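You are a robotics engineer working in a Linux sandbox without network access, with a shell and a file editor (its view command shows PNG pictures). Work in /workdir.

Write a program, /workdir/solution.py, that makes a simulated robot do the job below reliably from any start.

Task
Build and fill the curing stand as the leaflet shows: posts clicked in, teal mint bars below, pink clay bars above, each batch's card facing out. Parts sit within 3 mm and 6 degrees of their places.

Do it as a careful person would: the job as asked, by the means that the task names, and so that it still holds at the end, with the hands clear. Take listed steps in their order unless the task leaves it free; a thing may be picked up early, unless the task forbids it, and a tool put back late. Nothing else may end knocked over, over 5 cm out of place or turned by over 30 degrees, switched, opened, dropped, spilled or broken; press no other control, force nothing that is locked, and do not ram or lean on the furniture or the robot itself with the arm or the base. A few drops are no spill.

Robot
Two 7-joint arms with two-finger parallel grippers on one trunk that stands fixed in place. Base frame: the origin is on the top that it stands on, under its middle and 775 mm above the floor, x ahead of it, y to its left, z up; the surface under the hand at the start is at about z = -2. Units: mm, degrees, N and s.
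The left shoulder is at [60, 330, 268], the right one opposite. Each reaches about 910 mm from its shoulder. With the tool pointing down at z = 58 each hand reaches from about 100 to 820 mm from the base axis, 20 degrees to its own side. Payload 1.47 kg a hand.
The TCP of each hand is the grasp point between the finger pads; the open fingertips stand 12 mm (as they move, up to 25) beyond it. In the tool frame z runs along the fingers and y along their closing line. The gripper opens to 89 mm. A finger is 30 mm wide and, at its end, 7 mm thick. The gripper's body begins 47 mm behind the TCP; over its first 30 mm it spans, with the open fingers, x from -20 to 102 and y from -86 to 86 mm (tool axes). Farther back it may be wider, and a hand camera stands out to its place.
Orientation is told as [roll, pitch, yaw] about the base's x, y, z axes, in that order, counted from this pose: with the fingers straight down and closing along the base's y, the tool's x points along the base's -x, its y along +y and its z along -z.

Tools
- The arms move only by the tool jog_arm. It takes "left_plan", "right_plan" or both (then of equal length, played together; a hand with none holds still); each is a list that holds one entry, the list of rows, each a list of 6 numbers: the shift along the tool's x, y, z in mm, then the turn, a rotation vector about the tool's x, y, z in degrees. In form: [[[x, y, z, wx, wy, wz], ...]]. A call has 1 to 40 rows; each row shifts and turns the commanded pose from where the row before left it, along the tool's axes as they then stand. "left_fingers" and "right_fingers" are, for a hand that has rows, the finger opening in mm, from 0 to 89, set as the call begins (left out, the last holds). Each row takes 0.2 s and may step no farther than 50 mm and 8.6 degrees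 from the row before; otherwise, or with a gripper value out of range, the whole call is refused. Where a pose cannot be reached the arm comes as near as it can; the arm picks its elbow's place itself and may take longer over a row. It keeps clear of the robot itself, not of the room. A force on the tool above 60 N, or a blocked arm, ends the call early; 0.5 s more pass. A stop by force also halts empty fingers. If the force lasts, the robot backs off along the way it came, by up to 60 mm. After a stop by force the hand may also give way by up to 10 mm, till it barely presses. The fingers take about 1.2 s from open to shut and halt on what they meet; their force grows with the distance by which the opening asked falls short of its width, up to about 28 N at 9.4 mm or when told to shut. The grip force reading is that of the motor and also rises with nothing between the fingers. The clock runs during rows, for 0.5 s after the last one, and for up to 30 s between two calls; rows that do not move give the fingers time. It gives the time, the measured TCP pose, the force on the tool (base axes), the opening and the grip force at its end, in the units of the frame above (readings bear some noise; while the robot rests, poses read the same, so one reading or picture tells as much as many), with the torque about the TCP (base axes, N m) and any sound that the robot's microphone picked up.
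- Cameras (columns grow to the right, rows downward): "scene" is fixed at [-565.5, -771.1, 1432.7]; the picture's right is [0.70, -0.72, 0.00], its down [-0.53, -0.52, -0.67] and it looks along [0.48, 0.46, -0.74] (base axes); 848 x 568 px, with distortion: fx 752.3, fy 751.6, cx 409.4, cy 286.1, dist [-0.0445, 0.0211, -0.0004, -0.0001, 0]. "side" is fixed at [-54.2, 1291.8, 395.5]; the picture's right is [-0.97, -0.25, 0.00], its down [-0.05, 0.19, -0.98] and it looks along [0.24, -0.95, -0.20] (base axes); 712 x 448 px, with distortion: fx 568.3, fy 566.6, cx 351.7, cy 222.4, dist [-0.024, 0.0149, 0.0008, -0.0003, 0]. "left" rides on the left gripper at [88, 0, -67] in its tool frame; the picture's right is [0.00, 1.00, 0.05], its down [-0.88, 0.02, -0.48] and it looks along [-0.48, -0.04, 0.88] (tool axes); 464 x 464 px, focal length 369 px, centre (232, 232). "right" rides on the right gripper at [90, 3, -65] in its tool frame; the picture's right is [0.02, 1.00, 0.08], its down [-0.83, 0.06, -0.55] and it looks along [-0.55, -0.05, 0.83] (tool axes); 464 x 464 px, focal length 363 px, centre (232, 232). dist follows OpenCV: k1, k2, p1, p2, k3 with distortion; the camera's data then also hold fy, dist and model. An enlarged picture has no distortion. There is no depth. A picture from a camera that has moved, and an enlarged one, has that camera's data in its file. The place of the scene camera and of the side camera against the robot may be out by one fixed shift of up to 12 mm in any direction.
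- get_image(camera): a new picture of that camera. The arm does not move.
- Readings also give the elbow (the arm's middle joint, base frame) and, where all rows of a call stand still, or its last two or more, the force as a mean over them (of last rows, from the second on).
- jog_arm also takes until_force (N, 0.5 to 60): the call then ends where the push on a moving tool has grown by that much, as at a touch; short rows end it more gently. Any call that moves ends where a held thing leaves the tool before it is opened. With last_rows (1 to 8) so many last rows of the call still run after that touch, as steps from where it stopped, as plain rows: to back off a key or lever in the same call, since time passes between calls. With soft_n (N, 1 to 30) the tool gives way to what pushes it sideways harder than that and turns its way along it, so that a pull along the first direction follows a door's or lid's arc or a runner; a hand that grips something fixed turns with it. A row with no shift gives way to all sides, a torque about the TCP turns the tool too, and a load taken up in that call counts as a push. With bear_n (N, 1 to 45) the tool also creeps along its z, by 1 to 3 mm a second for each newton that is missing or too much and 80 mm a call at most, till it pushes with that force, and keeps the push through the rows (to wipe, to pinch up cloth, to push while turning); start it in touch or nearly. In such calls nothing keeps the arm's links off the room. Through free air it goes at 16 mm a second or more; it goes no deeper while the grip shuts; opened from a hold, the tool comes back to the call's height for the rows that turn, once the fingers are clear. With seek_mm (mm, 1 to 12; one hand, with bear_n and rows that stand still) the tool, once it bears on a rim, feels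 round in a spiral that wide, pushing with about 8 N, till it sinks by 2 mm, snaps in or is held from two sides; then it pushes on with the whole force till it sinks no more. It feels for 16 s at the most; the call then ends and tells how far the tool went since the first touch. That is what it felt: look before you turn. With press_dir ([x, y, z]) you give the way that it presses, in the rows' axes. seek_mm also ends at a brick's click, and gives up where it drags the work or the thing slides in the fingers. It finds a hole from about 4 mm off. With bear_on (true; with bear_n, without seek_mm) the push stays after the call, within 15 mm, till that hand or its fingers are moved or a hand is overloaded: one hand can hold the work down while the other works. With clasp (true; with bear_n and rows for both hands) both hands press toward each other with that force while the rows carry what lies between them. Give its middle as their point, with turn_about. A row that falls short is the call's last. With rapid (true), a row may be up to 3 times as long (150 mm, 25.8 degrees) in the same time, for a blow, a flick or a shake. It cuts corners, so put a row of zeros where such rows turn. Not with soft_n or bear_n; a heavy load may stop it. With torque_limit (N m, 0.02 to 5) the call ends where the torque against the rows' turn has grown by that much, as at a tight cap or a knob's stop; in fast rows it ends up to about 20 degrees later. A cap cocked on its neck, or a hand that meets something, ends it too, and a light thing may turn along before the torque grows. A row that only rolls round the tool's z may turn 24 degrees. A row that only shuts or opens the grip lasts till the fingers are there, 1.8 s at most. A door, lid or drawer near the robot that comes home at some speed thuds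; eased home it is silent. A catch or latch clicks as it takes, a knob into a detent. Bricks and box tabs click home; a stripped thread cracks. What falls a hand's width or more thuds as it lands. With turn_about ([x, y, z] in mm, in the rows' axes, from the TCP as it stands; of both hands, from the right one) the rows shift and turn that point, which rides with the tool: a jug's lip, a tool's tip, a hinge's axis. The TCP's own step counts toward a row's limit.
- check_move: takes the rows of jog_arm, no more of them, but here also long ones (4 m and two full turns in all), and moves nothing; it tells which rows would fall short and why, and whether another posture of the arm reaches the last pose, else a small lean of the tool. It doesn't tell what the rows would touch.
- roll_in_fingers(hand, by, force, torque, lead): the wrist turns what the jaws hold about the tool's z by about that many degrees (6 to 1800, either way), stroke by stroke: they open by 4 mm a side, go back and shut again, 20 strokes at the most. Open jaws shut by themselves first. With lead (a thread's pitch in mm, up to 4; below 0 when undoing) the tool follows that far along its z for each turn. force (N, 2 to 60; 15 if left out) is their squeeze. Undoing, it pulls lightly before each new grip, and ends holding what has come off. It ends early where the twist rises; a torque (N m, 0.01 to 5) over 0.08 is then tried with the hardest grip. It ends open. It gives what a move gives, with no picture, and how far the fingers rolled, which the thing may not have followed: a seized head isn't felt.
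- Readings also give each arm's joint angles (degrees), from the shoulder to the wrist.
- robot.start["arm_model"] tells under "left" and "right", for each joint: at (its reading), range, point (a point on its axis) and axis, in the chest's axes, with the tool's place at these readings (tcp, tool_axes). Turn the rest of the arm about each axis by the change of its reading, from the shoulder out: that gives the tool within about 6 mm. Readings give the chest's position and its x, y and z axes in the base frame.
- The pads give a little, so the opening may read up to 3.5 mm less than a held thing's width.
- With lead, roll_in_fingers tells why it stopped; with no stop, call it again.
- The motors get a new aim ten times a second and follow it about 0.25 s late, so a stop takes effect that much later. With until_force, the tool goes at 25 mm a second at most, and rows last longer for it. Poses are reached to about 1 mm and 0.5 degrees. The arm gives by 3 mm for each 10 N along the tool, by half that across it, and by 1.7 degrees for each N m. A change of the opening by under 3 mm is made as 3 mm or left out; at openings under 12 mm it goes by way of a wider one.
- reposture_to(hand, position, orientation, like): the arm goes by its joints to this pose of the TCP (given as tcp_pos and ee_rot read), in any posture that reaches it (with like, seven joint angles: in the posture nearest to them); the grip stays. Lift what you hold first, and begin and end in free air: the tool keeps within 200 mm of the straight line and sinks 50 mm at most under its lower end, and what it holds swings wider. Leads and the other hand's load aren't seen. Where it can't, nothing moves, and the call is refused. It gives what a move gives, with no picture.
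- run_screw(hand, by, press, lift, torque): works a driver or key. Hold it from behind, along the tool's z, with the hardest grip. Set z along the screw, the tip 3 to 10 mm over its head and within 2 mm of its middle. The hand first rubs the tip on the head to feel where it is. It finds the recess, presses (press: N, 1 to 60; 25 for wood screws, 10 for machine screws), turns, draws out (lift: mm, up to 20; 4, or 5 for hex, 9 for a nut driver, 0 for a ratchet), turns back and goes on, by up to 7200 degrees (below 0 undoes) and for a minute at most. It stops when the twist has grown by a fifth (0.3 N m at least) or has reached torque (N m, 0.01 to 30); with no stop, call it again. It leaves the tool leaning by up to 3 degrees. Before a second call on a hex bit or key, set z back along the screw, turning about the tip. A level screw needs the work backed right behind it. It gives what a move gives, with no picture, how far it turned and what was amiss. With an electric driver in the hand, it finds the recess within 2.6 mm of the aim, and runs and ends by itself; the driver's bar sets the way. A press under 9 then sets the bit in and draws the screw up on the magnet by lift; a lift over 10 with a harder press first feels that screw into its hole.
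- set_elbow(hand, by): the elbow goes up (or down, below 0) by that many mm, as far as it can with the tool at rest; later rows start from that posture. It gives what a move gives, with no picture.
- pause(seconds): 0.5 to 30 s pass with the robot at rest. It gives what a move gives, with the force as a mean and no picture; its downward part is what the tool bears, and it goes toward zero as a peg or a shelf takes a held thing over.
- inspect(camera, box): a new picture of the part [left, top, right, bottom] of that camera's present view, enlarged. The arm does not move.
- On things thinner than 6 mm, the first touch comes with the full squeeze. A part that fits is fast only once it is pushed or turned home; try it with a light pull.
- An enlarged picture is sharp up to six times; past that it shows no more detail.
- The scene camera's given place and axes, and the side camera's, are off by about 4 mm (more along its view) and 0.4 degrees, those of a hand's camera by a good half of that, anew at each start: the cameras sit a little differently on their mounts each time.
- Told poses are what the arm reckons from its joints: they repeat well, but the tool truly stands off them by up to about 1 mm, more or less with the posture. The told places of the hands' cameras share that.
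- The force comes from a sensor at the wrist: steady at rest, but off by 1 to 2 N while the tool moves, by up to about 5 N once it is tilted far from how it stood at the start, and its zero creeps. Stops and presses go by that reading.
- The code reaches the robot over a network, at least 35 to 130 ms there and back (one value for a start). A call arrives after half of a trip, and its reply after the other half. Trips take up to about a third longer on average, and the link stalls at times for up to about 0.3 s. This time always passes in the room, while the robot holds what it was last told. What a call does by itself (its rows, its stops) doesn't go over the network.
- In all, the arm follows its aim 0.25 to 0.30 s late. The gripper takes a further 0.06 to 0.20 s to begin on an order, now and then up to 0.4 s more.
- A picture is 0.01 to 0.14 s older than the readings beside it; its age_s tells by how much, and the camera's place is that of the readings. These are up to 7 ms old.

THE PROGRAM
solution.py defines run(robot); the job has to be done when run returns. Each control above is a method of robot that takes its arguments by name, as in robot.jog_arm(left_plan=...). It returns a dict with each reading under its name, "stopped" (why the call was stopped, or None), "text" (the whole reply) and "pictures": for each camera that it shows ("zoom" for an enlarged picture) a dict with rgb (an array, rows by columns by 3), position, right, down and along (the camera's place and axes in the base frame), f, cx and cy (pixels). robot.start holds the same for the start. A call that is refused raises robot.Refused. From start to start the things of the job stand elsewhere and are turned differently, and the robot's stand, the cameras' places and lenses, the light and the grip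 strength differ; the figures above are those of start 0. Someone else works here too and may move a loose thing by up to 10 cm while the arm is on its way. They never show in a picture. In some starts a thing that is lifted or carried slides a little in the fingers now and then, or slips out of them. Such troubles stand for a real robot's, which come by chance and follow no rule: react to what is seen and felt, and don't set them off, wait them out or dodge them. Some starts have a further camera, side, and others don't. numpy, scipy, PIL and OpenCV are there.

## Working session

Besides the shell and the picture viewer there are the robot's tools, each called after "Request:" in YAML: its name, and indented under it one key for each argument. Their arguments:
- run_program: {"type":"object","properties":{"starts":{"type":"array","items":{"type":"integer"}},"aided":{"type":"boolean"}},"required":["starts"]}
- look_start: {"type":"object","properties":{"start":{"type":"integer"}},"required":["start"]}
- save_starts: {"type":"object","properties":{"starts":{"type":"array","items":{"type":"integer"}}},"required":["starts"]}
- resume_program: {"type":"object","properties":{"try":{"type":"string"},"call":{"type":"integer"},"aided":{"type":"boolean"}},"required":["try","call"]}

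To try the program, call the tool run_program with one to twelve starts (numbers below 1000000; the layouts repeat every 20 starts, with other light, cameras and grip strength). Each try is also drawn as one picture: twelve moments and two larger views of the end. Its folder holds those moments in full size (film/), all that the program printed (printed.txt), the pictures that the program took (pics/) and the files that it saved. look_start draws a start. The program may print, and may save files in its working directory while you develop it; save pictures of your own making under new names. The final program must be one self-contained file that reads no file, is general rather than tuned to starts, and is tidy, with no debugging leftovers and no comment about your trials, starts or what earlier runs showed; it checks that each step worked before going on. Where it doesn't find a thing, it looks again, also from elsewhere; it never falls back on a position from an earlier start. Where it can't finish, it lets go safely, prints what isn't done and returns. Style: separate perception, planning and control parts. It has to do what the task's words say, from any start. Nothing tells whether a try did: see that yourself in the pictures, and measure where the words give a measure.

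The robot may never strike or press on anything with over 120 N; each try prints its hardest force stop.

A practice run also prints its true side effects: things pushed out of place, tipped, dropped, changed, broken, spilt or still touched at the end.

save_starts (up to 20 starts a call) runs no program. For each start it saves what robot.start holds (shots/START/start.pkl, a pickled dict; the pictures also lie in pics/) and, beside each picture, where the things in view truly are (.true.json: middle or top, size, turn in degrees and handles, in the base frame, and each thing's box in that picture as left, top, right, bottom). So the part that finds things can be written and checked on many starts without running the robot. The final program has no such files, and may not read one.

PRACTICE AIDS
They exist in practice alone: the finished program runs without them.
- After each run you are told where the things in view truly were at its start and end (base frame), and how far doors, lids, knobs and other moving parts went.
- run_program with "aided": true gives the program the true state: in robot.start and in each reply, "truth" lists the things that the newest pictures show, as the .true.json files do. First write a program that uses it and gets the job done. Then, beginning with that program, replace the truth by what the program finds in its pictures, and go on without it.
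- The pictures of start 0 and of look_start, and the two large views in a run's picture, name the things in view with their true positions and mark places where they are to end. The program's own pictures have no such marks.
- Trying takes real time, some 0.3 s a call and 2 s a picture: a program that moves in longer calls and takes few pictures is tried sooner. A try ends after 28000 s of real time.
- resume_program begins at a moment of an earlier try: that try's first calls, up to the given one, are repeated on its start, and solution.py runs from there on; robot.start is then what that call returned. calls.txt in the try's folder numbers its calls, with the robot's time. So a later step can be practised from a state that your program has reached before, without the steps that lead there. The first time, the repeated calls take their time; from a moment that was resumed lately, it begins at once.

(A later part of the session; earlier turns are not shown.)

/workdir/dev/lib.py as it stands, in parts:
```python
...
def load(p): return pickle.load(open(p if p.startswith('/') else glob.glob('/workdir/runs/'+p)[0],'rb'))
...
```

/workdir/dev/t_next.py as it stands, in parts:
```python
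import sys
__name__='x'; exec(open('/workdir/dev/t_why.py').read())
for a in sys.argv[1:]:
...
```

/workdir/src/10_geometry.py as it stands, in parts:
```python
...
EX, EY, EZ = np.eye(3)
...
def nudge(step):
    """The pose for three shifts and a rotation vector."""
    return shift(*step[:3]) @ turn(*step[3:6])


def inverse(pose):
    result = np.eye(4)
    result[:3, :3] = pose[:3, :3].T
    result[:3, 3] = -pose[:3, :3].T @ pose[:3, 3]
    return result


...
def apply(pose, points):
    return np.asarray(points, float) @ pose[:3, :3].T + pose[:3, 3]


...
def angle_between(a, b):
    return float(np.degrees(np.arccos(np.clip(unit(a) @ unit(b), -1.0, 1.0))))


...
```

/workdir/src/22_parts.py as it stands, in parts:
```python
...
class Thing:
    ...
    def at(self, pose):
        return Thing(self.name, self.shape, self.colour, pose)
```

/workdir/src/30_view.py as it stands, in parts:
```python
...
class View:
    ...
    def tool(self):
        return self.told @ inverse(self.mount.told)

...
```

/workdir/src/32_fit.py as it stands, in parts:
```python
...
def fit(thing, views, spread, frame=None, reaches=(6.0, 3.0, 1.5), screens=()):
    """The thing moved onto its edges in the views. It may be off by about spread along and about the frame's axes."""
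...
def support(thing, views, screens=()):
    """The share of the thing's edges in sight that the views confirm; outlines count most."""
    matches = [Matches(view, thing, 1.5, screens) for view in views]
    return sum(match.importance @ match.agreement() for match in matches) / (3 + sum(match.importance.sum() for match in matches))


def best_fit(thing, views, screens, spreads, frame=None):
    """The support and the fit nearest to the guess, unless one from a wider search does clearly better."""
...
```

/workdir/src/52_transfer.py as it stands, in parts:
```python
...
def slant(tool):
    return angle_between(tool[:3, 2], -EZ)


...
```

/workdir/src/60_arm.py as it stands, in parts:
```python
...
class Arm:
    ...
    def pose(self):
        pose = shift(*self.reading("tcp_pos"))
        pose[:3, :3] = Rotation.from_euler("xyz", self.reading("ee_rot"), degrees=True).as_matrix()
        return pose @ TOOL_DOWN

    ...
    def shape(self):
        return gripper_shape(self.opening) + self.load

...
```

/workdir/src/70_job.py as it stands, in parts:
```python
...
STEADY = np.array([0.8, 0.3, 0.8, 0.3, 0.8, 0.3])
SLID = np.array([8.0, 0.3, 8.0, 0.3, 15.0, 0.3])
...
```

```bash
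cd /workdir && cat src/32_fit.py src/52_transfer.py; cat dev/lib.py dev/showlog.py
```

```text
# ======================================================================================
# Perception: fitting shapes to the edges in pictures
# ======================================================================================

SCATTER = np.r_[np.zeros((1, 6)), np.random.default_rng(0).normal(size=(250, 6))]
SETTLED = np.array([1.5, 1.5, 1.0, 2.0, 2.0, 2.0])
ASKEW = np.array([8.0, 8.0, 1.5, 3.0, 3.0, 10.0])
LOOSE = np.array([8.0, 8.0, 8.0, 12.0, 12.0, 12.0])


class Matches:
    """The steps in a picture that lie near the edges of a thing, with their distances in mm."""

    def __init__(self, view, thing, reach, screens=()):
        edges = thing.shape.edges(apply(inverse(thing.pose), view.eye))
        points = apply(thing.pose, edges.points)
        tangents, outward = (vectors @ thing.pose[:3, :3].T for vectors in (edges.tangents, edges.outward))
        normals = unit(np.cross(tangents, points - view.eye))
        normals[(normals * outward).sum(1) < 0] *= -1
        seen = view.shows(points) & view.shows(points + 1.5 * normals)
        seen[seen] = ~hidden(view.eye, points[seen], [box.grown(-0.9) for box in thing.screens] + list(screens))
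        self.view, self.points, self.normals, self.outline = view, points[seen], normals[seen], outward[seen].any(1)
        self.importance = 0.25 + 0.75 * self.outline
        self.pixels = view.project(self.points)
        across = view.project(self.points + self.normals) - self.pixels
        self.pixel_size = 1 / np.maximum(np.linalg.norm(across, axis=1), 1e-3)
        self.offsets, self.strengths = self.steps(unit(across), reach, thing.colour)

    def steps(self, across, reach, colour):
        count = int(np.clip(reach / self.pixel_size.min(initial=9), 3, 45)) + 3
        ticks = np.arange(-count, count + 1)
        lines = self.pixels[:, None] + ticks[:, None] * across[:, None]
        values = self.view.sample(self.view.smooth, lines)
        slope = np.linalg.norm(values[:, 2:] - values[:, :-2], axis=2)[:, 1:-1]
        before, here, after = slope[:, :-2], slope[:, 1:-1], slope[:, 2:]
        peaks = (here > before) & (here >= after)
        offsets = ticks[3:-3] + peaks * 0.5 * (before - after) / np.minimum(before - 2 * here + after, -1e-6)
        strengths = ramp(here, 5, 25)
        if self.outline.any():
            inside = self.view.sample(getattr(self.view.colours, colour), lines[self.outline])
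            strengths[self.outline] *= 0.08 + 0.92 * ramp(inside[:, :-6] - inside[:, 6:], 0.05, 0.5)
        return offsets * self.pixel_size[:, None], strengths * peaks

    def targets(self, moved, blur):
        """For points that have moved by so much: the step that each is drawn to, and how surely."""
        blur = np.maximum(blur, 0.7 * self.pixel_size)[:, None]
        weights = self.strengths * np.exp(-0.5 * ((self.offsets - moved[:, None]) / blur) ** 2)
        total = weights.sum(1) + 1e-9
        targets = (weights * self.offsets).sum(1) / total
        doubt = (weights * ((self.offsets - targets[:, None]) / blur) ** 2).sum(1) / total
        return targets, total / (total + 0.25), doubt

    def agreement(self):
        """For each point, from 0 to 1, how well a step lies right on it."""
        return np.minimum(self.targets(np.zeros(len(self.points)), 0.6)[1] / 0.75, 1)

    def merit(self, moved, blur):
        """For each column of moves, how many points come to lie near a step."""
        width = max(blur / np.median(self.pixel_size), 1.0)
        near = ndimage.gaussian_filter1d(self.strengths, width, axis=1, mode="constant") * 2.5 * width
        cells = np.rint(moved / self.pixel_size[:, None]).astype(int) + near.shape[1] // 2
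        near = np.take_along_axis(np.pad(near, ((0, 0), (1, 1))), np.clip(cells + 1, 0, near.shape[1] + 1), 1)
        return self.importance @ (near / (near + 0.5))

    def levers(self, frame):
        """How far each point moves across its edge for each of the six nudges of a frame."""
        twists = np.radians(np.cross(self.points - origin(frame), self.normals))
        return np.c_[self.normals @ frame[:3, :3], twists @ frame[:3, :3]]


def solve_matches(matches, levers, spread, pull, reach, guess=0.0):
    """The change of the unknowns that lays the edges on the steps, with pull expected within spread.

    An outline may look a little wide or narrow in each picture, which is solved for as well.
    """
    count = len(spread)
    rows = [np.c_[lever, np.outer(match.outline * match.pixel_size, swell)]
            for match, lever, swell in zip(matches, levers, np.eye(len(matches)))]
    stiffness = 1 / np.r_[spread, np.full(len(matches), 0.35)] ** 2
    pull, change = np.r_[pull, np.zeros(len(matches))], np.zeros(len(stiffness))
    change[:count] = guess
    for blur in np.geomspace(reach / 2, reach / 6, 5):
        normal, drive = np.diag(stiffness), stiffness * pull
        for match, row in zip(matches, rows):
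            target, trust, doubt = match.targets(row @ change, blur)
            trust = trust / (1 + 12 * doubt)
            weight = trust * min(1, 40 / (trust.sum() + 1)) / (0.15 ** 2 + (0.4 * match.pixel_size) ** 2)
            normal, drive = normal + row.T @ (weight[:, None] * row), drive + row.T @ (weight * target)
        change = np.linalg.solve(normal, drive)
    return change[:count]


def fit(thing, views, spread, frame=None, reaches=(6.0, 3.0, 1.5), screens=()):
    """The thing moved onto its edges in the views. It may be off by about spread along and about the frame's axes."""
    frame = levelled(thing.pose) if frame is None else frame
    start, moved = inverse(frame) @ thing.pose, np.zeros(6)
    for reach in reaches:
        matches = [match for match in (Matches(view, thing, reach, screens) for view in views) if len(match.points)]
        levers, guess = [match.levers(frame @ shift(*moved[:3])) for match in matches], np.zeros(6)
        if matches and reach == reaches[0]:
            extent = np.minimum(spread, 0.5 * reach / np.maximum(abs(np.concatenate(levers)).max(0), 1e-3))
            for share in (1.0, 0.4):
                trials = guess + share * SCATTER * extent
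                merits = sum(match.merit(lever @ trials.T, share * reach / 5) for match, lever in zip(matches, levers))
                guess = trials[np.argmax(merits * (1 - 0.01 * ((trials / spread) ** 2).sum(1)))]
            reach = reach / 2
        moved += solve_matches(matches, levers, spread, -moved, reach, guess)
        thing = thing.at(frame @ nudge(moved) @ start)
    return thing


def support(thing, views, screens=()):
    """The share of the thing's edges in sight that the views confirm; outlines count most."""
    matches = [Matches(view, thing, 1.5, screens) for view in views]
    return sum(match.importance @ match.agreement() for match in matches) / (3 + sum(match.importance.sum() for match in matches))


def best_fit(thing, views, screens, spreads, frame=None):
    """The support and the fit nearest to the guess, unless one from a wider search does clearly better."""
    rating, best = -1.0, thing
    for spread, reaches in itertools.product(spreads, ((6.0, 3.0, 1.5), (14.0, 7.0, 3.0, 1.5))):
        if rating < 0.85:
            other = fit(thing, views, spread, frame, reaches, screens)
            other_rating = support(other, views, screens)
            if other_rating > rating + 0.08:
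                rating, best = other_rating, other
    return rating, best


def staying(thing, views, screens):
    """The support for the thing being still at its place."""
    return support(fit(thing, views, SETTLED, None, (3.0, 1.5), screens), views, screens)


def in_sight(thing, view, screens):
    """The share of the thing's edges that the view would show."""
    return len(Matches(view, thing, 1.5, screens).points) / len(thing.shape.edges(apply(inverse(thing.pose), view.eye)).points)


def presence(thing, views):
    """From 1, where the views show the thing's colour at its place, to -1 for bare table."""
    points = apply(thing.pose, thing.shape.probes[0])
    return np.mean([view.sample(view.colours.evidence(thing.colour) * view.clear, view.project(points)) for view in views])


def calibrate(base, views, fingertips, reaches):
    """Finds place and scale of the base and corrects the cameras' mounts.

    The views show the base. The fingertips are pairs of a view and the fingers in it.
    """
    mounts = list(dict.fromkeys(view.mount for view, _ in fingertips))
    spread = np.r_[20, 20, 20, 0.03, 0.03, 5, 0.1, 0.1, np.tile([2.0, 2.0, 3.5, 0.25, 0.25, 0.25], len(mounts)),
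                   np.full(3 * len(views), 0.5)]
    for reach in reaches:
        matches = [Matches(view, thing, reach) for view, thing in [(view, base) for view in views] + fingertips]
        levers = []
        for match, chosen in zip(matches, np.eye(len(matches), len(views))):
            stretch = apply(inverse(base.pose), match.points) * (match.normals @ base.pose[:3, :3]) / base.shape.scale
            of_base = np.c_[match.levers(base.pose), stretch[:, :2].sum(1), stretch[:, 2]] * chosen.sum()
            of_mounts = [-match.levers(match.view.pose) * (mount is match.view.mount) for mount in mounts]
            levers.append(np.hstack([of_base, *of_mounts, np.kron(chosen, match.normals)]))
        pull = np.concatenate([step_between(base.pose, levelled(base.pose)), 1 - base.shape.scale[1:],
                               *(step_between(mount.correction, np.eye(4)) for mount in mounts), np.zeros(3 * len(views))])
        change = solve_matches(matches, levers, spread, pull, reach)
        base = Thing(base.name, Base(base.shape.scale + change[[6, 6, 7]]), base.colour, base.pose @ nudge(change))
        for index, mount in enumerate(mounts):
            mount.correction = mount.correction @ nudge(change[8 + 6 * index:])
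    return base.at(levelled(base.pose))


# ======================================================================================
# Planning: how to take a part and how to set it down
# ======================================================================================

HOVER, LOOK = 95.0, 55.0
PITCHES = (0, 10, -10, 20, -20, 30, -30, 42, -42, 55, -55, 66, -66)


@dataclass
class Handling:
    """How far the open fingers stand off a kind of part, and how near they may come to other things."""
    taking: float
    leaving: float
    least_gap: float


HANDLING = {Bar: Handling(7.0, 3.5, 1.5), Post: Handling(7.0, 4.0, 1.5), Shelf: Handling(6.0, 3.0, 1.5),
            Card: Handling(6.0, 2.0, -3.0)}


def handling(thing):
    return HANDLING[PARTS[thing.name][0]]


def backed_off(tool, distance):
    """The pose from which the fingers come down to a grip without moving along their closing line."""
    return shift(*distance * unit(EZ - tool[2, 1] * tool[:3, 1])) @ tool


def slant(tool):
    return angle_between(tool[:3, 2], -EZ)


def slant_cost(tool):
    return slant(tool) / 15 + max(0, slant(tool) - 50) / 4


@dataclass(eq=False)
class Reach:
    """A pose of the tool, and the posture in which the arm hovers over it."""
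    tool: np.ndarray
    posture: np.ndarray
    cost: float


@dataclass(eq=False)
class Placing:
    seat: Seat
    goal: np.ndarray
    reach: Reach


@dataclass(eq=False)
class Picking:
    hand: str
    thing: Thing
    width: float
    reach: Reach
    seats: list
    cost: float


def first(results):
    return next(filter(None, results), None)


def cheapest(options, evaluate):
    """The best result for options that come with a least cost; evaluate gives a cost and a result, or None.

    The costlier the best result so far, the more further options are tried.
    """
    best, result, further = np.inf, None, 0
    for least, option in sorted(options, key=lambda entry: entry[0]):
        if least >= best or further > 6 + 4 * best:
            break
        outcome = evaluate(least, *option)
        further += result is not None
        if outcome and outcome[0] < best:
            best, result = outcome
    return result


class Planner:
    """Chooses hand, grip and seat. It counts on the other arm being parked."""

    def __init__(self, scene, chains, shunned):
        self.scene, self.chains, self.shunned = scene, chains, shunned
        self.parked = {hand: self.parking(chain) for hand, chain in chains.items()}

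    def parking(self, chain):
        """A posture with the hand high up beside the robot, and the elbow out of the other arm's way."""
        space, side = Space(chain, self.scene.obstacles(), np.zeros((0, 4))), np.sign(chain.shoulder[1])
        options = []
        for out, swing, yaw in itertools.product((400, 310, 220), side * np.array([105, 80, 130, 155]), (180, 90, -90)):
            pose = level_pose(chain.shoulder * [1, 1, 0], swing) @ tool_pose([out, 0, 380], yaw)
            posture, strain = space.posture([pose])
            options.append((strain - out / 100 - space.obstacles.gaps(pose, gripper_shape(FULL_OPENING))[0], posture))
        return min(options, key=lambda option: option[0])[1]

    def space(self, hand, obstacles):
        other = HANDS[1 - HANDS.index(hand)]
        return Space(self.chains[hand], obstacles, self.chains[other].body(self.parked[other]), (), self.shunned[hand])

    def stretch(self, hand, tool):
        """The cost of reaching far; infinite beyond the arm's length."""
        distance = np.linalg.norm(apply(tool, -150 * EZ) - self.chains[hand].shoulder)
        return max(0.0, distance - 450) / 200 if distance < 770 else np.inf

    @staticmethod
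    def tightness(tools, opening, obstacles, least_gap):
        """For each tool pose, the cost of how near the hand comes to things on its way there."""
        paths = np.array([[backed_off(tool, distance) for distance in (0, 20, 45, 70, HOVER)] for tool in tools])
        fingers, hand = (obstacles.gaps(paths, shape).reshape(len(tools), -1).min(1)
                         for shape in (finger_boxes(opening), hand_boxes(opening)))
        cost = np.maximum(0, 9 - fingers) / 4 + np.maximum(0, 22 - hand) / 8
        return np.where((fingers > least_gap) & (hand > 7), cost, np.inf)

    def grips(self, thing, obstacles):
        """Cost, tool pose and width of each grip for which the hand has room."""
        for pinch in thing.shape.pinches(thing.pose[2, :3]):
            axis, point = thing.pose[:3, :3] @ pinch.axis, apply(thing.pose, pinch.point)
            if abs(axis[2]) < 0.72:
                down, tools = unit(axis[2] * axis - EZ), []
                for closing, pitch in itertools.product((axis, -axis), PITCHES):
                    tips = shift(*point)
                    tips[:3, :3] = np.c_[np.cross(closing, down), closing, down]
                    lift = max(0, PAD_WIDTH / 2 * np.sin(np.radians(abs(pitch))) + 2.5 - pinch.below)
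                    tools.append(tips @ nudge([0, 0, -lift, 0, pitch, 0]) @ shift(z=-fingertip_depth(pinch.width)))
                opening = min(pinch.width + 2 * handling(thing).taking, FULL_OPENING)
                for tool, cost in zip(tools, self.tightness(tools, opening, obstacles, 1.0)):
                    if np.isfinite(cost):
                        yield cost + pinch.cost + slant_cost(tool), tool, pinch.width

    def placing(self, hand, thing, held, width, seats):
        """The best way to bring a thing, which has the pose held in the tool frame, to one of the seats."""
        obstacles, ways = self.scene.obstacles(thing), []
        for (index, seat), turned in itertools.product(enumerate(seats), thing.shape.SYMMETRIES):
            tool = seat.pose @ turned @ inverse(held)
            cost = index / 30 + slant_cost(tool) + self.stretch(hand, tool)
            if np.isfinite(cost) and slant(tool) < (35 if seat.rack and isinstance(thing.shape, Bar) else 75):
                ways.append((cost, seat, seat.pose @ turned, tool))
        if not ways:
            return None
        rules, space = handling(thing), self.space(hand, obstacles)
        tightness = np.maximum(*(self.tightness([way[3] for way in ways], opening, obstacles, rules.least_gap)
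                                 for opening in (width, width + 2 * rules.leaving)))

        def evaluate(least, seat, goal, tool):
            posture, strain = space.posture([backed_off(tool, HOVER), tool])
            return least + strain, Placing(seat, goal, Reach(tool, posture, least + strain))

        return cheapest([(way[0] + cost, way[1:]) for way, cost in zip(ways, tightness)], evaluate)

    def picking(self, things, seats, busy_hand, whim=0.0):
        """The best way to take one of the things to one of the seats. A whim varies the choice after a failure."""
        options = []
        for thing in things:
            obstacles = self.scene.obstacles(thing)
            for (cost, tool, width), hand in itertools.product(self.grips(thing, obstacles), HANDS):
                cost += self.stretch(hand, tool) + 0.6 * (hand != busy_hand) + whim * CHANCE.random()
                options.append((cost, (hand, thing, obstacles, tool, width)))

        def evaluate(least, hand, thing, obstacles, tool, width):
            posture, strain = self.space(hand, obstacles).posture([backed_off(tool, HOVER), tool])
            placing = posture is not None and self.placing(hand, thing, inverse(tool) @ thing.pose, width, seats)
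            if placing:
                cost = least + strain + placing.reach.cost
                return cost, Picking(hand, thing, width, Reach(tool, posture, strain), seats, cost)
            return None

        return cheapest(options, evaluate)

    def next_transfer(self, things, seats, busy_hand, whim):
        """Brings one of the things to a seat, or else to a free spot for a new grip, or else takes a neighbour away."""
        def aside(thing):
            return first(self.picking([thing], free, busy_hand, whim) for free in self.free_seats(thing))

        def onward():
            return self.picking(things, seats, busy_hand, whim) or first(map(aside, things))

        scene, picking = self.scene, onward()
        distances = {other: min(np.linalg.norm((other.position - thing.position)[:2]) for thing in things)
                     for other in scene.things if other not in scene.seated + things and other.shape.FREE_STANCES}
        for other in sorted(distances, key=distances.get):
            if not picking and distances[other] < 200:
                with scene.without(other):
                    helps = onward()
                picking = helps and aside(other)
        return picking

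    def free_seats(self, thing):
        """Places on the table where a thing can rest free, if possible in easy reach; one list for each stance."""
        scene, shoulders = self.scene, np.array([chain.shoulder for chain in self.chains.values()])
        spots = apply(scene.ground, lattice(range(-600, 601, 25), range(-500, 201, 25), [10]))
        spots = spots[scene.area(200).distance(spots + 90 * EZ) < -60]
        others = Obstacles([box for box in scene.obstacles().boxes if box is not scene.table])
        reaches = np.linalg.norm((spots[:, None] - shoulders)[..., :2], axis=2)
        room = np.min([others.distances(spots).min(1), reaches.min(1) - 110,
                       np.linalg.norm(spots - MAST_BALLS[0, :3], axis=1) - 90], axis=0)
        costs = (np.maximum(abs(reaches - 460) - 180, 0).sum(1) / 100 + np.maximum(120 - room, 0) / 25
                 + np.linalg.norm(spots - thing.position, axis=1) / 1000)
        chosen = []
        for index in np.argsort(costs):
            if room[index] > 70 and len(chosen) < 8 and all(np.linalg.norm(spots[index] - spot) > 70 for spot in chosen):
                chosen.append(spots[index])
        for stance, yaws in thing.shape.FREE_STANCES:
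            middle = thing.at(stance).middle
            resting = shift(-middle[0], -middle[1], scene.floor - thing.shape.underside(stance)) @ stance
            yield [Seat(thing.name, level_pose([*spot[:2], 0], yaw) @ resting) for spot in chosen for yaw in yaws]

    def pressing(self, post, busy_hand, yaw):
        """The hand and the reach for pressing on a post's pin with shut fingertips, if possible at that yaw."""
        obstacles = self.scene.obstacles(post)
        point = apply(post.pose, Post.PIN_LENGTH * post.shape.scale * EZ) + fingertip_depth(0) * EZ
        turns = np.arange(-150, 181, 30)
        tools = [tool_pose(point, yaw + turned) for turned in turns]
        costs = self.tightness(tools, 0, obstacles, 3.0) + abs(turns) / 90

        def evaluate(least, hand, tool):
            posture, strain = self.space(hand, obstacles).posture([backed_off(tool, LOOK), tool])
            return least + strain, (hand, Reach(tool, posture, strain))

        return cheapest([(cost + 3 * (hand != busy_hand), (hand, tool)) for cost, tool in zip(costs, tools) for hand in HANDS],
                        evaluate)


import glob,pickle,sys,os,time
_skip=os.environ.get('SKIP','')
for _f in sorted(glob.glob('/workdir/src/*.py')):
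    exec(compile(open(_f).read(),_f,'exec'))
np.set_printoptions(precision=2,suppress=True,linewidth=170)
def load_data(path):
    D=pickle.load(open(path,'rb')); mounts={}; V=[]
    for tag,hand,d in D['views']:
        v=View.__new__(View); v.__dict__.update(d); v.mount=mounts.setdefault(hand,Mount(d['mount'])) if hand else Mount(); v.tag=tag; v.hand=hand; V.append(v)
    D['views']=V; D['mounts']=mounts; D['start']=int(path.split('start')[1].split('/')[0]); return D
def data_paths():
    d={}
    for p in sorted(glob.glob('/workdir/runs/*/data.pkl')): d[int(p.split('start')[1].split('/')[0])]=p
    return dict(sorted(d.items()))
def sheet(ims,cols,name='v/a.png',sc=1.0):
    h,w=ims[0].shape[:2]; ims=[cv2.resize(i if i.ndim==3 else np.dstack([i]*3),(int(w*sc),int(h*sc)),interpolation=cv2.INTER_AREA if sc<1 else cv2.INTER_CUBIC) for i in ims]
    while len(ims)%cols: ims.append(ims[0]*0)
    cv2.imwrite('/workdir/'+name,np.vstack([np.hstack(ims[i:i+cols]) for i in range(0,len(ims),cols)])[:,:,::-1])
def load_cal(s):
    D=load_data(data_paths()[s]); pose,scale,corr=pickle.load(open('/workdir/dev/cal.pkl','rb'))[s]
    for h in corr: D['mounts'][h].correction=corr[h]
    D['base']=Thing('base',Base(scale),'wood',pose); return D
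def overlay(v,things,sc=1.0,boxes=()):
    im=cv2.resize(v.rgb,None,fx=sc,fy=sc,interpolation=cv2.INTER_CUBIC)
    for t in things:
        m=Matches(v,t,1.5)
        for q,a in zip((m.pixels+.5)*sc-.5,m.agreement()): cv2.circle(im,tuple((q*8).round().astype(int)),8,(255,255,0) if a>.5 else (255,0,255),-1,cv2.LINE_AA,3)
    for b in boxes:
        c=(v.project(b.corners())+.5)*sc-.5
        if abs(c).max()>5000: continue
        for i in range(8):
            for k in (1,2,4):
                if not i&k: cv2.line(im,tuple((c[i]*8).astype(int)),tuple((c[i|k]*8).astype(int)),(0,160,255),1,cv2.LINE_AA,3)
    return im
import types as _types
_m=_types.ModuleType('sol'); _m.__dict__.update(globals()); sys.modules['sol']=_m
def load(p): return pickle.load(open(p if p.startswith('/') else glob.glob('/workdir/runs/'+p)[0],'rb'))
_st=pickle.load(open('/workdir/shots/0/start.pkl','rb')); CHAINS={h:Chain(_st['arm_model'][h],np.array(_st['chest position'])) for h in HANDS}
import pickle,sys,numpy as np
np.set_printoptions(precision=1,suppress=True,linewidth=200)
L=pickle.load(open('/workdir/runs/%s/log.pkl'%sys.argv[1],'rb')); a,b=int(sys.argv[2]),int(sys.argv[3])
for c,n,k,r in L:
    if a<=c<=b:
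        if isinstance(r,str): print(c,n,'REF',r[:80]); continue
        h=k.get('hand') or k.get('camera') or ('left' if 'left_plan' in k else 'right')
        if n in('get_image','inspect','check_move'): print(c,n); continue
        rows=np.array(k.get(h+'_plan',[[[0]*6]])[0])
        print(c,n[:3],h[0],len(rows),rows.sum(0),{x:y for x,y in k.items() if 'plan' not in x and x not in('position','orientation','like','hand')},'->',np.array(r[h+'_tcp_pos']),np.array(r[h+'_ee_rot']),'F',np.array(r[h+'_force']),'w',r[h+'_width'],(r['stopped'] or '')[:int(sys.argv[4]) if sys.argv[4:] else 30])
```

```bash
cd /workdir && cat dev/mont.py; python3 dev/mont.py v/a.png 3 0 1.3 runs/020_start19/f106.jpg runs/020_start19/f037.jpg runs/020_start19/f132.jpg
```

```text
import sys,cv2,numpy as np
# usage: mont.py out cols rot scale files...
out,cols,rot,sc=sys.argv[1],int(sys.argv[2]),int(sys.argv[3]),float(sys.argv[4])
ims=[cv2.imread(f) for f in sys.argv[5:]]
h,w=ims[0].shape[:2]
ims=[cv2.resize(i[::-1,::-1] if rot else i,(int(w*sc),int(h*sc)),interpolation=cv2.INTER_CUBIC if sc>1 else cv2.INTER_AREA) for i in ims]
while len(ims)%cols: ims.append(ims[0]*0)
cv2.imwrite(out,np.vstack([np.hstack(ims[i:i+cols]) for i in range(0,len(ims),cols)]))
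```

View /workdir/v/a.png

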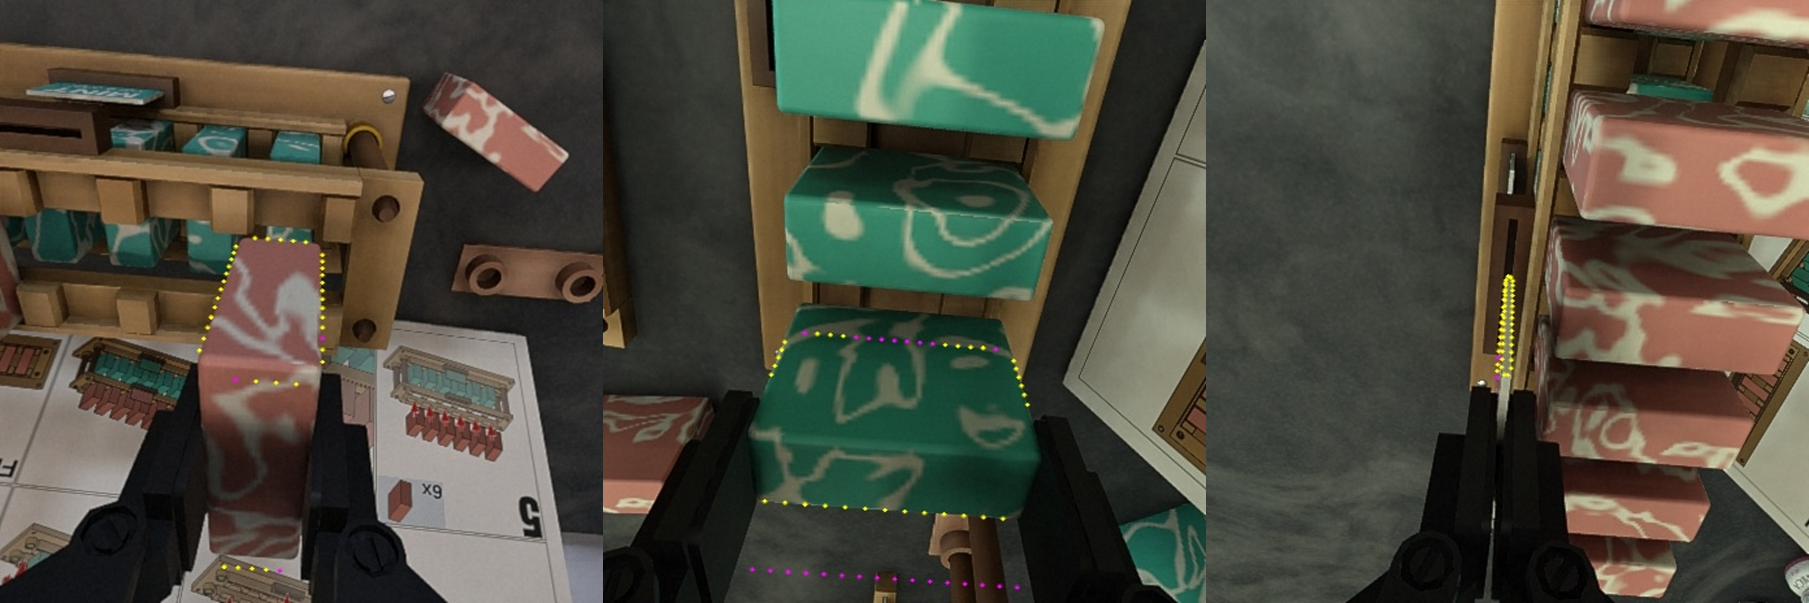

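```bash
cd /workdir && ls runs | awk -F_ '{print $1}' | uniq -c | tr '\n' ' '; du -sh runs; df -h /workdir | tail -1; cat > dev/t_hold.py <<'EOF'
exec(open('/workdir/dev/lib.py').read())
import re
def dataset():
    out=[]
    for d in sorted(glob.glob('/workdir/runs/01[789]_*')+glob.glob('/workdir/runs/02*')):
        for l in open(d+'/printed.txt'):
            m=re.match(r' +fit(\d+) put ([a-z ]+) 1 (-?[\d.]+) \[(.*?)\] err \[(.*?)\] tilt (\d+)',l)
            if m:
                p='%s/f%03d.pkl'%(d,int(m[1])); st=np.array(m[4].split(),float); e=np.array(m[5].split(),float)
                out.append((p,m[2],float(m[3]),st,e,int(m[6])))
    return out
def centre(f): return apply(f.pose, np.array({'upper shelf': [0,-8,10.5], 'post': [0,0,-40.5]}.get(f.name, [0,0,21*('card' in f.name)]))*f.shape.scale)
if __name__=='__main__':
    D=dataset(); print(len(D))
    for p,name,r,st,e,tilt in D:
        try: views,thing,screens,a=load(p)
        except Exception as ex: continue
        true=centre(thing.at(thing.pose@nudge(st)))-e
        slid=views[0].tool[:3,:3].T@(true-centre(thing))
        if np.linalg.norm(slid)>3 or abs(e).max()>2: print(p[14:],name,r,'slid(tool)',slid.round(1),'err',e,'tilt',tilt,'slant %.0f'%slant(views[0].tool),'rot',st[3:])
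EOF
python3 dev/t_hold.py
```

```text
      1 002       1 003       1 005       1 006       2 007      10 008      10 009       1 010       1 011       1 012       1 013       6 014       1 015      12 016       7 017       7 018       1 019       7 020 4.9G	runs
/dev/vda        252G  6.5G   75G   8% /
274
018_start11/f064.pkl clay bar 0.81 slid(tool) [0.5 0.9 4.5] err [ 0.9 -0.2  0.6] tilt 0 slant 0 rot [ 0.1 -1.2 -0.1]
018_start12/f074.pkl clay bar 0.64 slid(tool) [-1.1 -0.1  3.5] err [-0.2 -1.4  0.6] tilt 1 slant 10 rot [ 0.2  0.4 -0.2]
018_start2/f055.pkl upper shelf 0.85 slid(tool) [-0.9 -0.4 -0.4] err [0.8 2.4 1.5] tilt 0 slant 0 rot [0.  1.1 0.1]
018_start3/f054.pkl upper shelf 0.65 slid(tool) [70.4 -0.   0.5] err [-6.6 69.9  1.4] tilt 0 slant 0 rot [-0.5 -0.2  0.1]
018_start4/f024.pkl mint card 0.74 slid(tool) [-3.1  0.8  0.2] err [-0.8  1.3  1.3] tilt 0 slant 0 rot [ 0.3 -0.6  0.3]
018_start4/f027.pkl mint card 0.74 slid(tool) [-2.1  0.1  1.6] err [0.1 2.2 1.9] tilt 0 slant 0 rot [ 0. -0.  0.]
018_start4/f028.pkl mint card 0.73 slid(tool) [-2.5  0.5  1.6] err [-0.2  2.4  1.8] tilt 1 slant 1 rot [ 0.  -0.1  0. ]
018_start4/f029.pkl mint card 0.73 slid(tool) [-2.4  0.4  2.1] err [-0.1  2.6  2.3] tilt 1 slant 1 rot [-0. -0.  0.]
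018_start4/f030.pkl mint card 0.73 slid(tool) [-2.4  1.   2.5] err [-0.7  2.5  2.6] tilt 1 slant 1 rot [ 0. -0.  0.]
018_start4/f041.pkl mint card 0.76 slid(tool) [ 3.4 -0.1  1.5] err [-0.  -0.2  0. ] tilt 0 slant 0 rot [-0.2 -1.2  0.2]
018_start6/f031.pkl mint card 0.77 slid(tool) [-1.8  0.4  2. ] err [-0.4  1.7  2.3] tilt 0 slant 1 rot [-0.4 -0.1  0.2]
018_start6/f045.pkl mint card 0.77 slid(tool) [-2.1 -0.1  2.1] err [-0.   2.2  2.4] tilt 1 slant 1 rot [-0.1 -0.1  0. ]
020_start15/f023.pkl mint card 0.74 slid(tool) [ 0.6  0.7 -2.2] err [-0.8 -0.2 -2.2] tilt 0 slant 0 rot [-0.1  0.4  0. ]
020_start16/f017.pkl mint bar 0.8 slid(tool) [-1.2 -0.4 10.2] err [-0.9  1.2  2. ] tilt 2 slant 10 rot [-0.3  0.4 -0.1]
020_start16/f077.pkl clay bar 0.82 slid(tool) [ 0.  -0.6  3.6] err [ 0.1 -1.   1. ] tilt 3 slant 10 rot [-0.2  3.4 -0. ]
020_start18/f028.pkl mint bar 0.9 slid(tool) [-0.4  0.8  3.3] err [-0.2 -0.7  0.1] tilt 1 slant 0 rot [0. 0. 0.]
020_start18/f031.pkl mint bar 0.92 slid(tool) [-0.2  1.   7.7] err [-2.  -1.2  1.1] tilt 1 slant 10 rot [-1.8 -0.1 -0.1]
020_start18/f097.pkl clay bar 0.69 slid(tool) [-0.3 -0.2  6.5] err [-0.   0.8  0.8] tilt 0 slant 0 rot [ 0.2 -0.9  0.1]
020_start18/f100.pkl clay bar 0.87 slid(tool) [-0.3 -0.3  4. ] err [-1.4  0.5  2. ] tilt 4 slant 0 rot [2.2 0.2 0.4]
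020_start18/f106.pkl clay bar 0.84 slid(tool) [ 0.  -0.6  5. ] err [-2.1  1.1  1.9] tilt 8 slant 0 rot [-3.5 -0.3  0.7]
020_start19/f037.pkl mint bar 0.46 slid(tool) [-0.1  0.  16.8] err [-0.   0.3 16.4] tilt 0 slant 0 rot [-0.1 -1.2 -0.1]
020_start19/f048.pkl mint bar 0.8 slid(tool) [ 0.7 -0.1  6.7] err [0. 0. 1.] tilt 1 slant 0 rot [-0.2 -0.5 -0.2]
020_start19/f106.pkl clay bar 0.83 slid(tool) [-0.4  0.4  7.3] err [-2.3 -0.4  5.1] tilt 0 slant 0 rot [-2.   0.2  0. ]
020_start19/f107.pkl clay bar 0.83 slid(tool) [-2.3 -0.1  4.7] err [-1.7 -0.1  3.2] tilt 2 slant 2 rot [-0.6  0.1  0.1]
020_start19/f108.pkl clay bar 0.86 slid(tool) [-1.3  0.1  3.7] err [-1.  -0.3  2.8] tilt 2 slant 3 rot [-1.3  0.3  0.1]
020_start19/f109.pkl clay bar 0.84 slid(tool) [-0.8 -0.5  5.1] err [-1.5  0.4  3.1] tilt 3 slant 4 rot [-2.6  0.5  0.1]
020_start19/f110.pkl clay bar 0.9 slid(tool) [-1.4  0.2  3. ] err [ 0.1 -0.8  1.5] tilt 6 slant 7 rot [ 1.  0. -0.]
020_start19/f113.pkl clay bar 0.92 slid(tool) [1.1 0.3 6.1] err [-0.3  0.8  2. ] tilt 1 slant 5 rot [-3.1 -0.1 -0.1]
020_start19/f114.pkl clay bar 0.81 slid(tool) [-0.5  0.2  2.5] err [0.7 0.1 2.7] tilt 3 slant 8 rot [-1.3 -0.  -0. ]
020_start19/f115.pkl clay bar 0.81 slid(tool) [-0.8  0.3  2.3] err [1.2 0.4 2.2] tilt 5 slant 10 rot [ 0.1 -0.1 -0. ]
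020_start19/f117.pkl clay bar 0.8 slid(tool) [-0.4  0.4  2.9] err [0.9 0.4 2.7] tilt 5 slant 10 rot [0.1 0.  0. ]
020_start7/f053.pkl upper shelf 0.81 slid(tool) [ 0.5 -0.6  4.4] err [ 0.6 -0.4  0.7] tilt 0 slant 0 rot [0.2 0.1 0. ]
020_start7/f060.pkl clay bar 0.8 slid(tool) [ 0.1 -0.5  3. ] err [0.4 0.3 1.3] tilt 0 slant 0 rot [0.1 1.5 0. ]
020_start7/f067.pkl clay bar 0.83 slid(tool) [ 0.  -0.4  5.8] err [-0.1 -0.4  0.6] tilt 1 slant 10 rot [ 0.6 -0.1  0. ]
020_start7/f081.pkl clay bar 0.83 slid(tool) [0.9 0.6 7.4] err [-0.7 -0.6  0. ] tilt 3 slant 10 rot [-0.1  1.1 -0.1]
```

```bash
cd /workdir && cat > dev/t_hold2.py <<'EOF'
__name__='x'
exec(open('/workdir/dev/t_hold.py').read())
import sys; sys.modules['x']=sys.modules['__main__']
D=dataset()
def old(thing,view,screens,pads):
    return best_fit(thing,[view],screens,(STEADY,SLID),pads)
def new(thing,view,screens,pads,pen=0.02,pen2=0.08,sp=(0.8,0.3,2.0,0.3,0.8,0.3)):
    def attempt(thing,step,spread,reaches,doubt):
        fitted=fit(thing.at(pads@nudge(step)@inverse(pads)@thing.pose),[view],np.array(spread),pads,reaches,screens)
        return support(fitted,[view],screens)-doubt,fitted
    best=max((attempt(thing,[0,0,z,0,0,0],sp if z else STEADY,(6.,3.,1.5) if not z else (4.,1.5),pen*(z>0)) for z in (0,4,8,12,16,20)),key=lambda o:o[0])
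    return max([best]+[attempt(best[1],np.zeros(6),SLID,r,pen2) for r in ((6.,3.,1.5),(14.,7.,3.,1.5))],key=lambda o:o[0])
res={}
for p,name,r,st,e,tilt in D:
    try: views,thing,screens,a=load(p)
    except Exception as ex: continue
    if abs(e).max()>30: continue
    true=centre(thing.at(thing.pose@nudge(st)))-e; v=views[0]; pads=a[1]
    line=[]
    for k,f in (('old',old),('new',new)):
        t0=time.time(); rr,ft=f(thing,v,screens,pads); er=v.tool[:3,:3].T@(centre(ft)-true); res.setdefault((k,name.split()[-1]),[]).append(er); line.append((k,round(rr,2),er.round(1),round(min(angle_between(ft.pose[:3,2],s*EZ) for s in (1,-1))),round(time.time()-t0,2)))
    if max(abs(l[2]).max() for l in line)>2: print(p[14:],name,line,tilt)
for k,v in sorted(res.items(),key=lambda x:x[0][::-1]): v=np.array(v); print(k,len(v),v.mean(0),v.std(0),np.median(abs(v),0))
EOF
sed -i "s/^__name__='x'$//; s/^exec(open('\/workdir\/dev\/t_hold.py').read())/exec(open('\/workdir\/dev\/t_hold.py').read().split('if __name__')[0])/" dev/t_hold2.py; time python3 dev/t_hold2.py 2>&1 | sed 's/np.float64//g; s/array//g'
```

```text
018_start11/f029.pkl mint card [('old', (0.73), ([ 1. , -0.3, -0.1]), 0, 0.03), ('new', (0.77), ([ 2.5, -0.4, 18.6]), 1, 0.05)] 0
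018_start2/f055.pkl upper shelf [('old', (0.85), ([ 2.3,  0.9, -1.5]), 1, 0.1), ('new', (0.85), ([ 2.3,  0.9, -1.5]), 1, 0.12)] 0
018_start3/f021.pkl mint bar [('old', (0.84), ([0.2, 0.2, 0.5]), 0, 0.05), ('new', (0.84), ([-1. ,  0.2,  2.7]), 1, 0.05)] 0
018_start4/f027.pkl mint card [('old', (0.74), ([ 2.2, -0.1, -1.8]), 0, 0.04), ('new', (0.74), ([ 2.2, -0.1, -1.8]), 0, 0.05)] 0
018_start4/f028.pkl mint card [('old', (0.73), ([ 2.4, -0.5, -1.8]), 0, 0.03), ('new', (0.73), ([ 2.4, -0.5, -1.8]), 0, 0.05)] 1
018_start4/f029.pkl mint card [('old', (0.73), ([ 2.6, -0.4, -2.2]), 0, 0.04), ('new', (0.73), ([ 2.6, -0.4, -2.2]), 0, 0.05)] 1
018_start4/f030.pkl mint card [('old', (0.73), ([ 2.4, -1. , -2.6]), 0, 0.03), ('new', (0.73), ([ 2.4, -1. , -2.6]), 0, 0.05)] 1
018_start6/f031.pkl mint card [('old', (0.77), ([ 1.7, -0.5, -2.3]), 1, 0.04), ('new', (0.77), ([ 1.7, -0.5, -2.3]), 1, 0.05)] 0
018_start6/f045.pkl mint card [('old', (0.77), ([ 2.2, -0.1, -2.3]), 1, 0.03), ('new', (0.77), ([ 2.2, -0.1, -2.3]), 1, 0.05)] 1
020_start15/f023.pkl mint card [('old', (0.74), ([-0.3, -0.8,  2.2]), 0, 0.03), ('new', (0.74), ([-0.3, -0.8,  2.2]), 0, 0.04)] 0
020_start19/f037.pkl mint bar [('old', (0.46), ([  0.3,   0. , -16.4]), 1, 0.05), ('new', (0.89), ([-0.2,  0.1,  0.7]), 2, 0.05)] 0
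020_start19/f106.pkl clay bar [('old', (0.83), ([ 2.3, -0.2, -5.1]), 2, 0.05), ('new', (0.84), ([-0.5, -0.4,  2.1]), 0, 0.05)] 0
020_start19/f107.pkl clay bar [('old', (0.83), ([ 1.6,  0.1, -3.2]), 0, 0.05), ('new', (0.86), ([ 0.5, -0.1, -0.4]), 1, 0.05)] 2
020_start19/f108.pkl clay bar [('old', (0.86), ([ 0.9, -0.2, -2.9]), 1, 0.03), ('new', (0.86), ([ 0.2, -0.3, -0.8]), 1, 0.05)] 2
020_start19/f109.pkl clay bar [('old', (0.84), ([ 1.2,  0.5, -3.2]), 3, 0.05), ('new', (0.84), ([ 0.4,  0.4, -1.1]), 1, 0.05)] 3
020_start19/f113.pkl clay bar [('old', (0.92), ([ 0.6, -0.4, -2.1]), 3, 0.03), ('new', (0.92), ([ 0.6, -0.4, -2.1]), 3, 0.05)] 1
020_start19/f114.pkl clay bar [('old', (0.81), ([ 0.3, -0.1, -2.7]), 1, 0.05), ('new', (0.81), ([ 0.3, -0.1, -2.7]), 1, 0.05)] 3
020_start19/f115.pkl clay bar [('old', (0.81), ([ 0.8, -0.3, -2.3]), 1, 0.05), ('new', (0.81), ([ 0.8, -0.3, -2.3]), 1, 0.05)] 5
020_start19/f117.pkl clay bar [('old', (0.8), ([ 0.4, -0.4, -2.8]), 1, 0.05), ('new', (0.8), ([ 0.4, -0.4, -2.8]), 1, 0.05)] 5
020_start7/f087.pkl clay card [('old', (0.71), ([ 0.6, -0.1,  0.2]), 0, 0.03), ('new', (0.77), ([17.4,  0.4,  4. ]), 4, 0.05)] 0
('new', 'bar') 191 [ 0.12 -0.04 -0.3 ] [0.65 0.5  0.79] [0.45 0.33 0.47]
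('old', 'bar') 191 [ 0.19 -0.03 -0.52] [0.68 0.5  1.44] [0.45 0.33 0.49]
('new', 'card') 68 [ 1.09 -0.12 -0.34] [2.17 0.45 2.57] [0.93 0.31 0.76]
('old', 'card') 68 [ 0.82 -0.12 -0.68] [0.83 0.45 0.97] [0.86 0.29 0.71]
('new', 'shelf') 14 [ 0.22  0.02 -0.24] [0.75 0.67 0.57] [0.34 0.48 0.48]
('old', 'shelf') 14 [ 0.22  0.02 -0.24] [0.75 0.67 0.57] [0.34 0.48 0.48]
real	0m25.433s
user	0m25.051s
sys	0m0.507s
```

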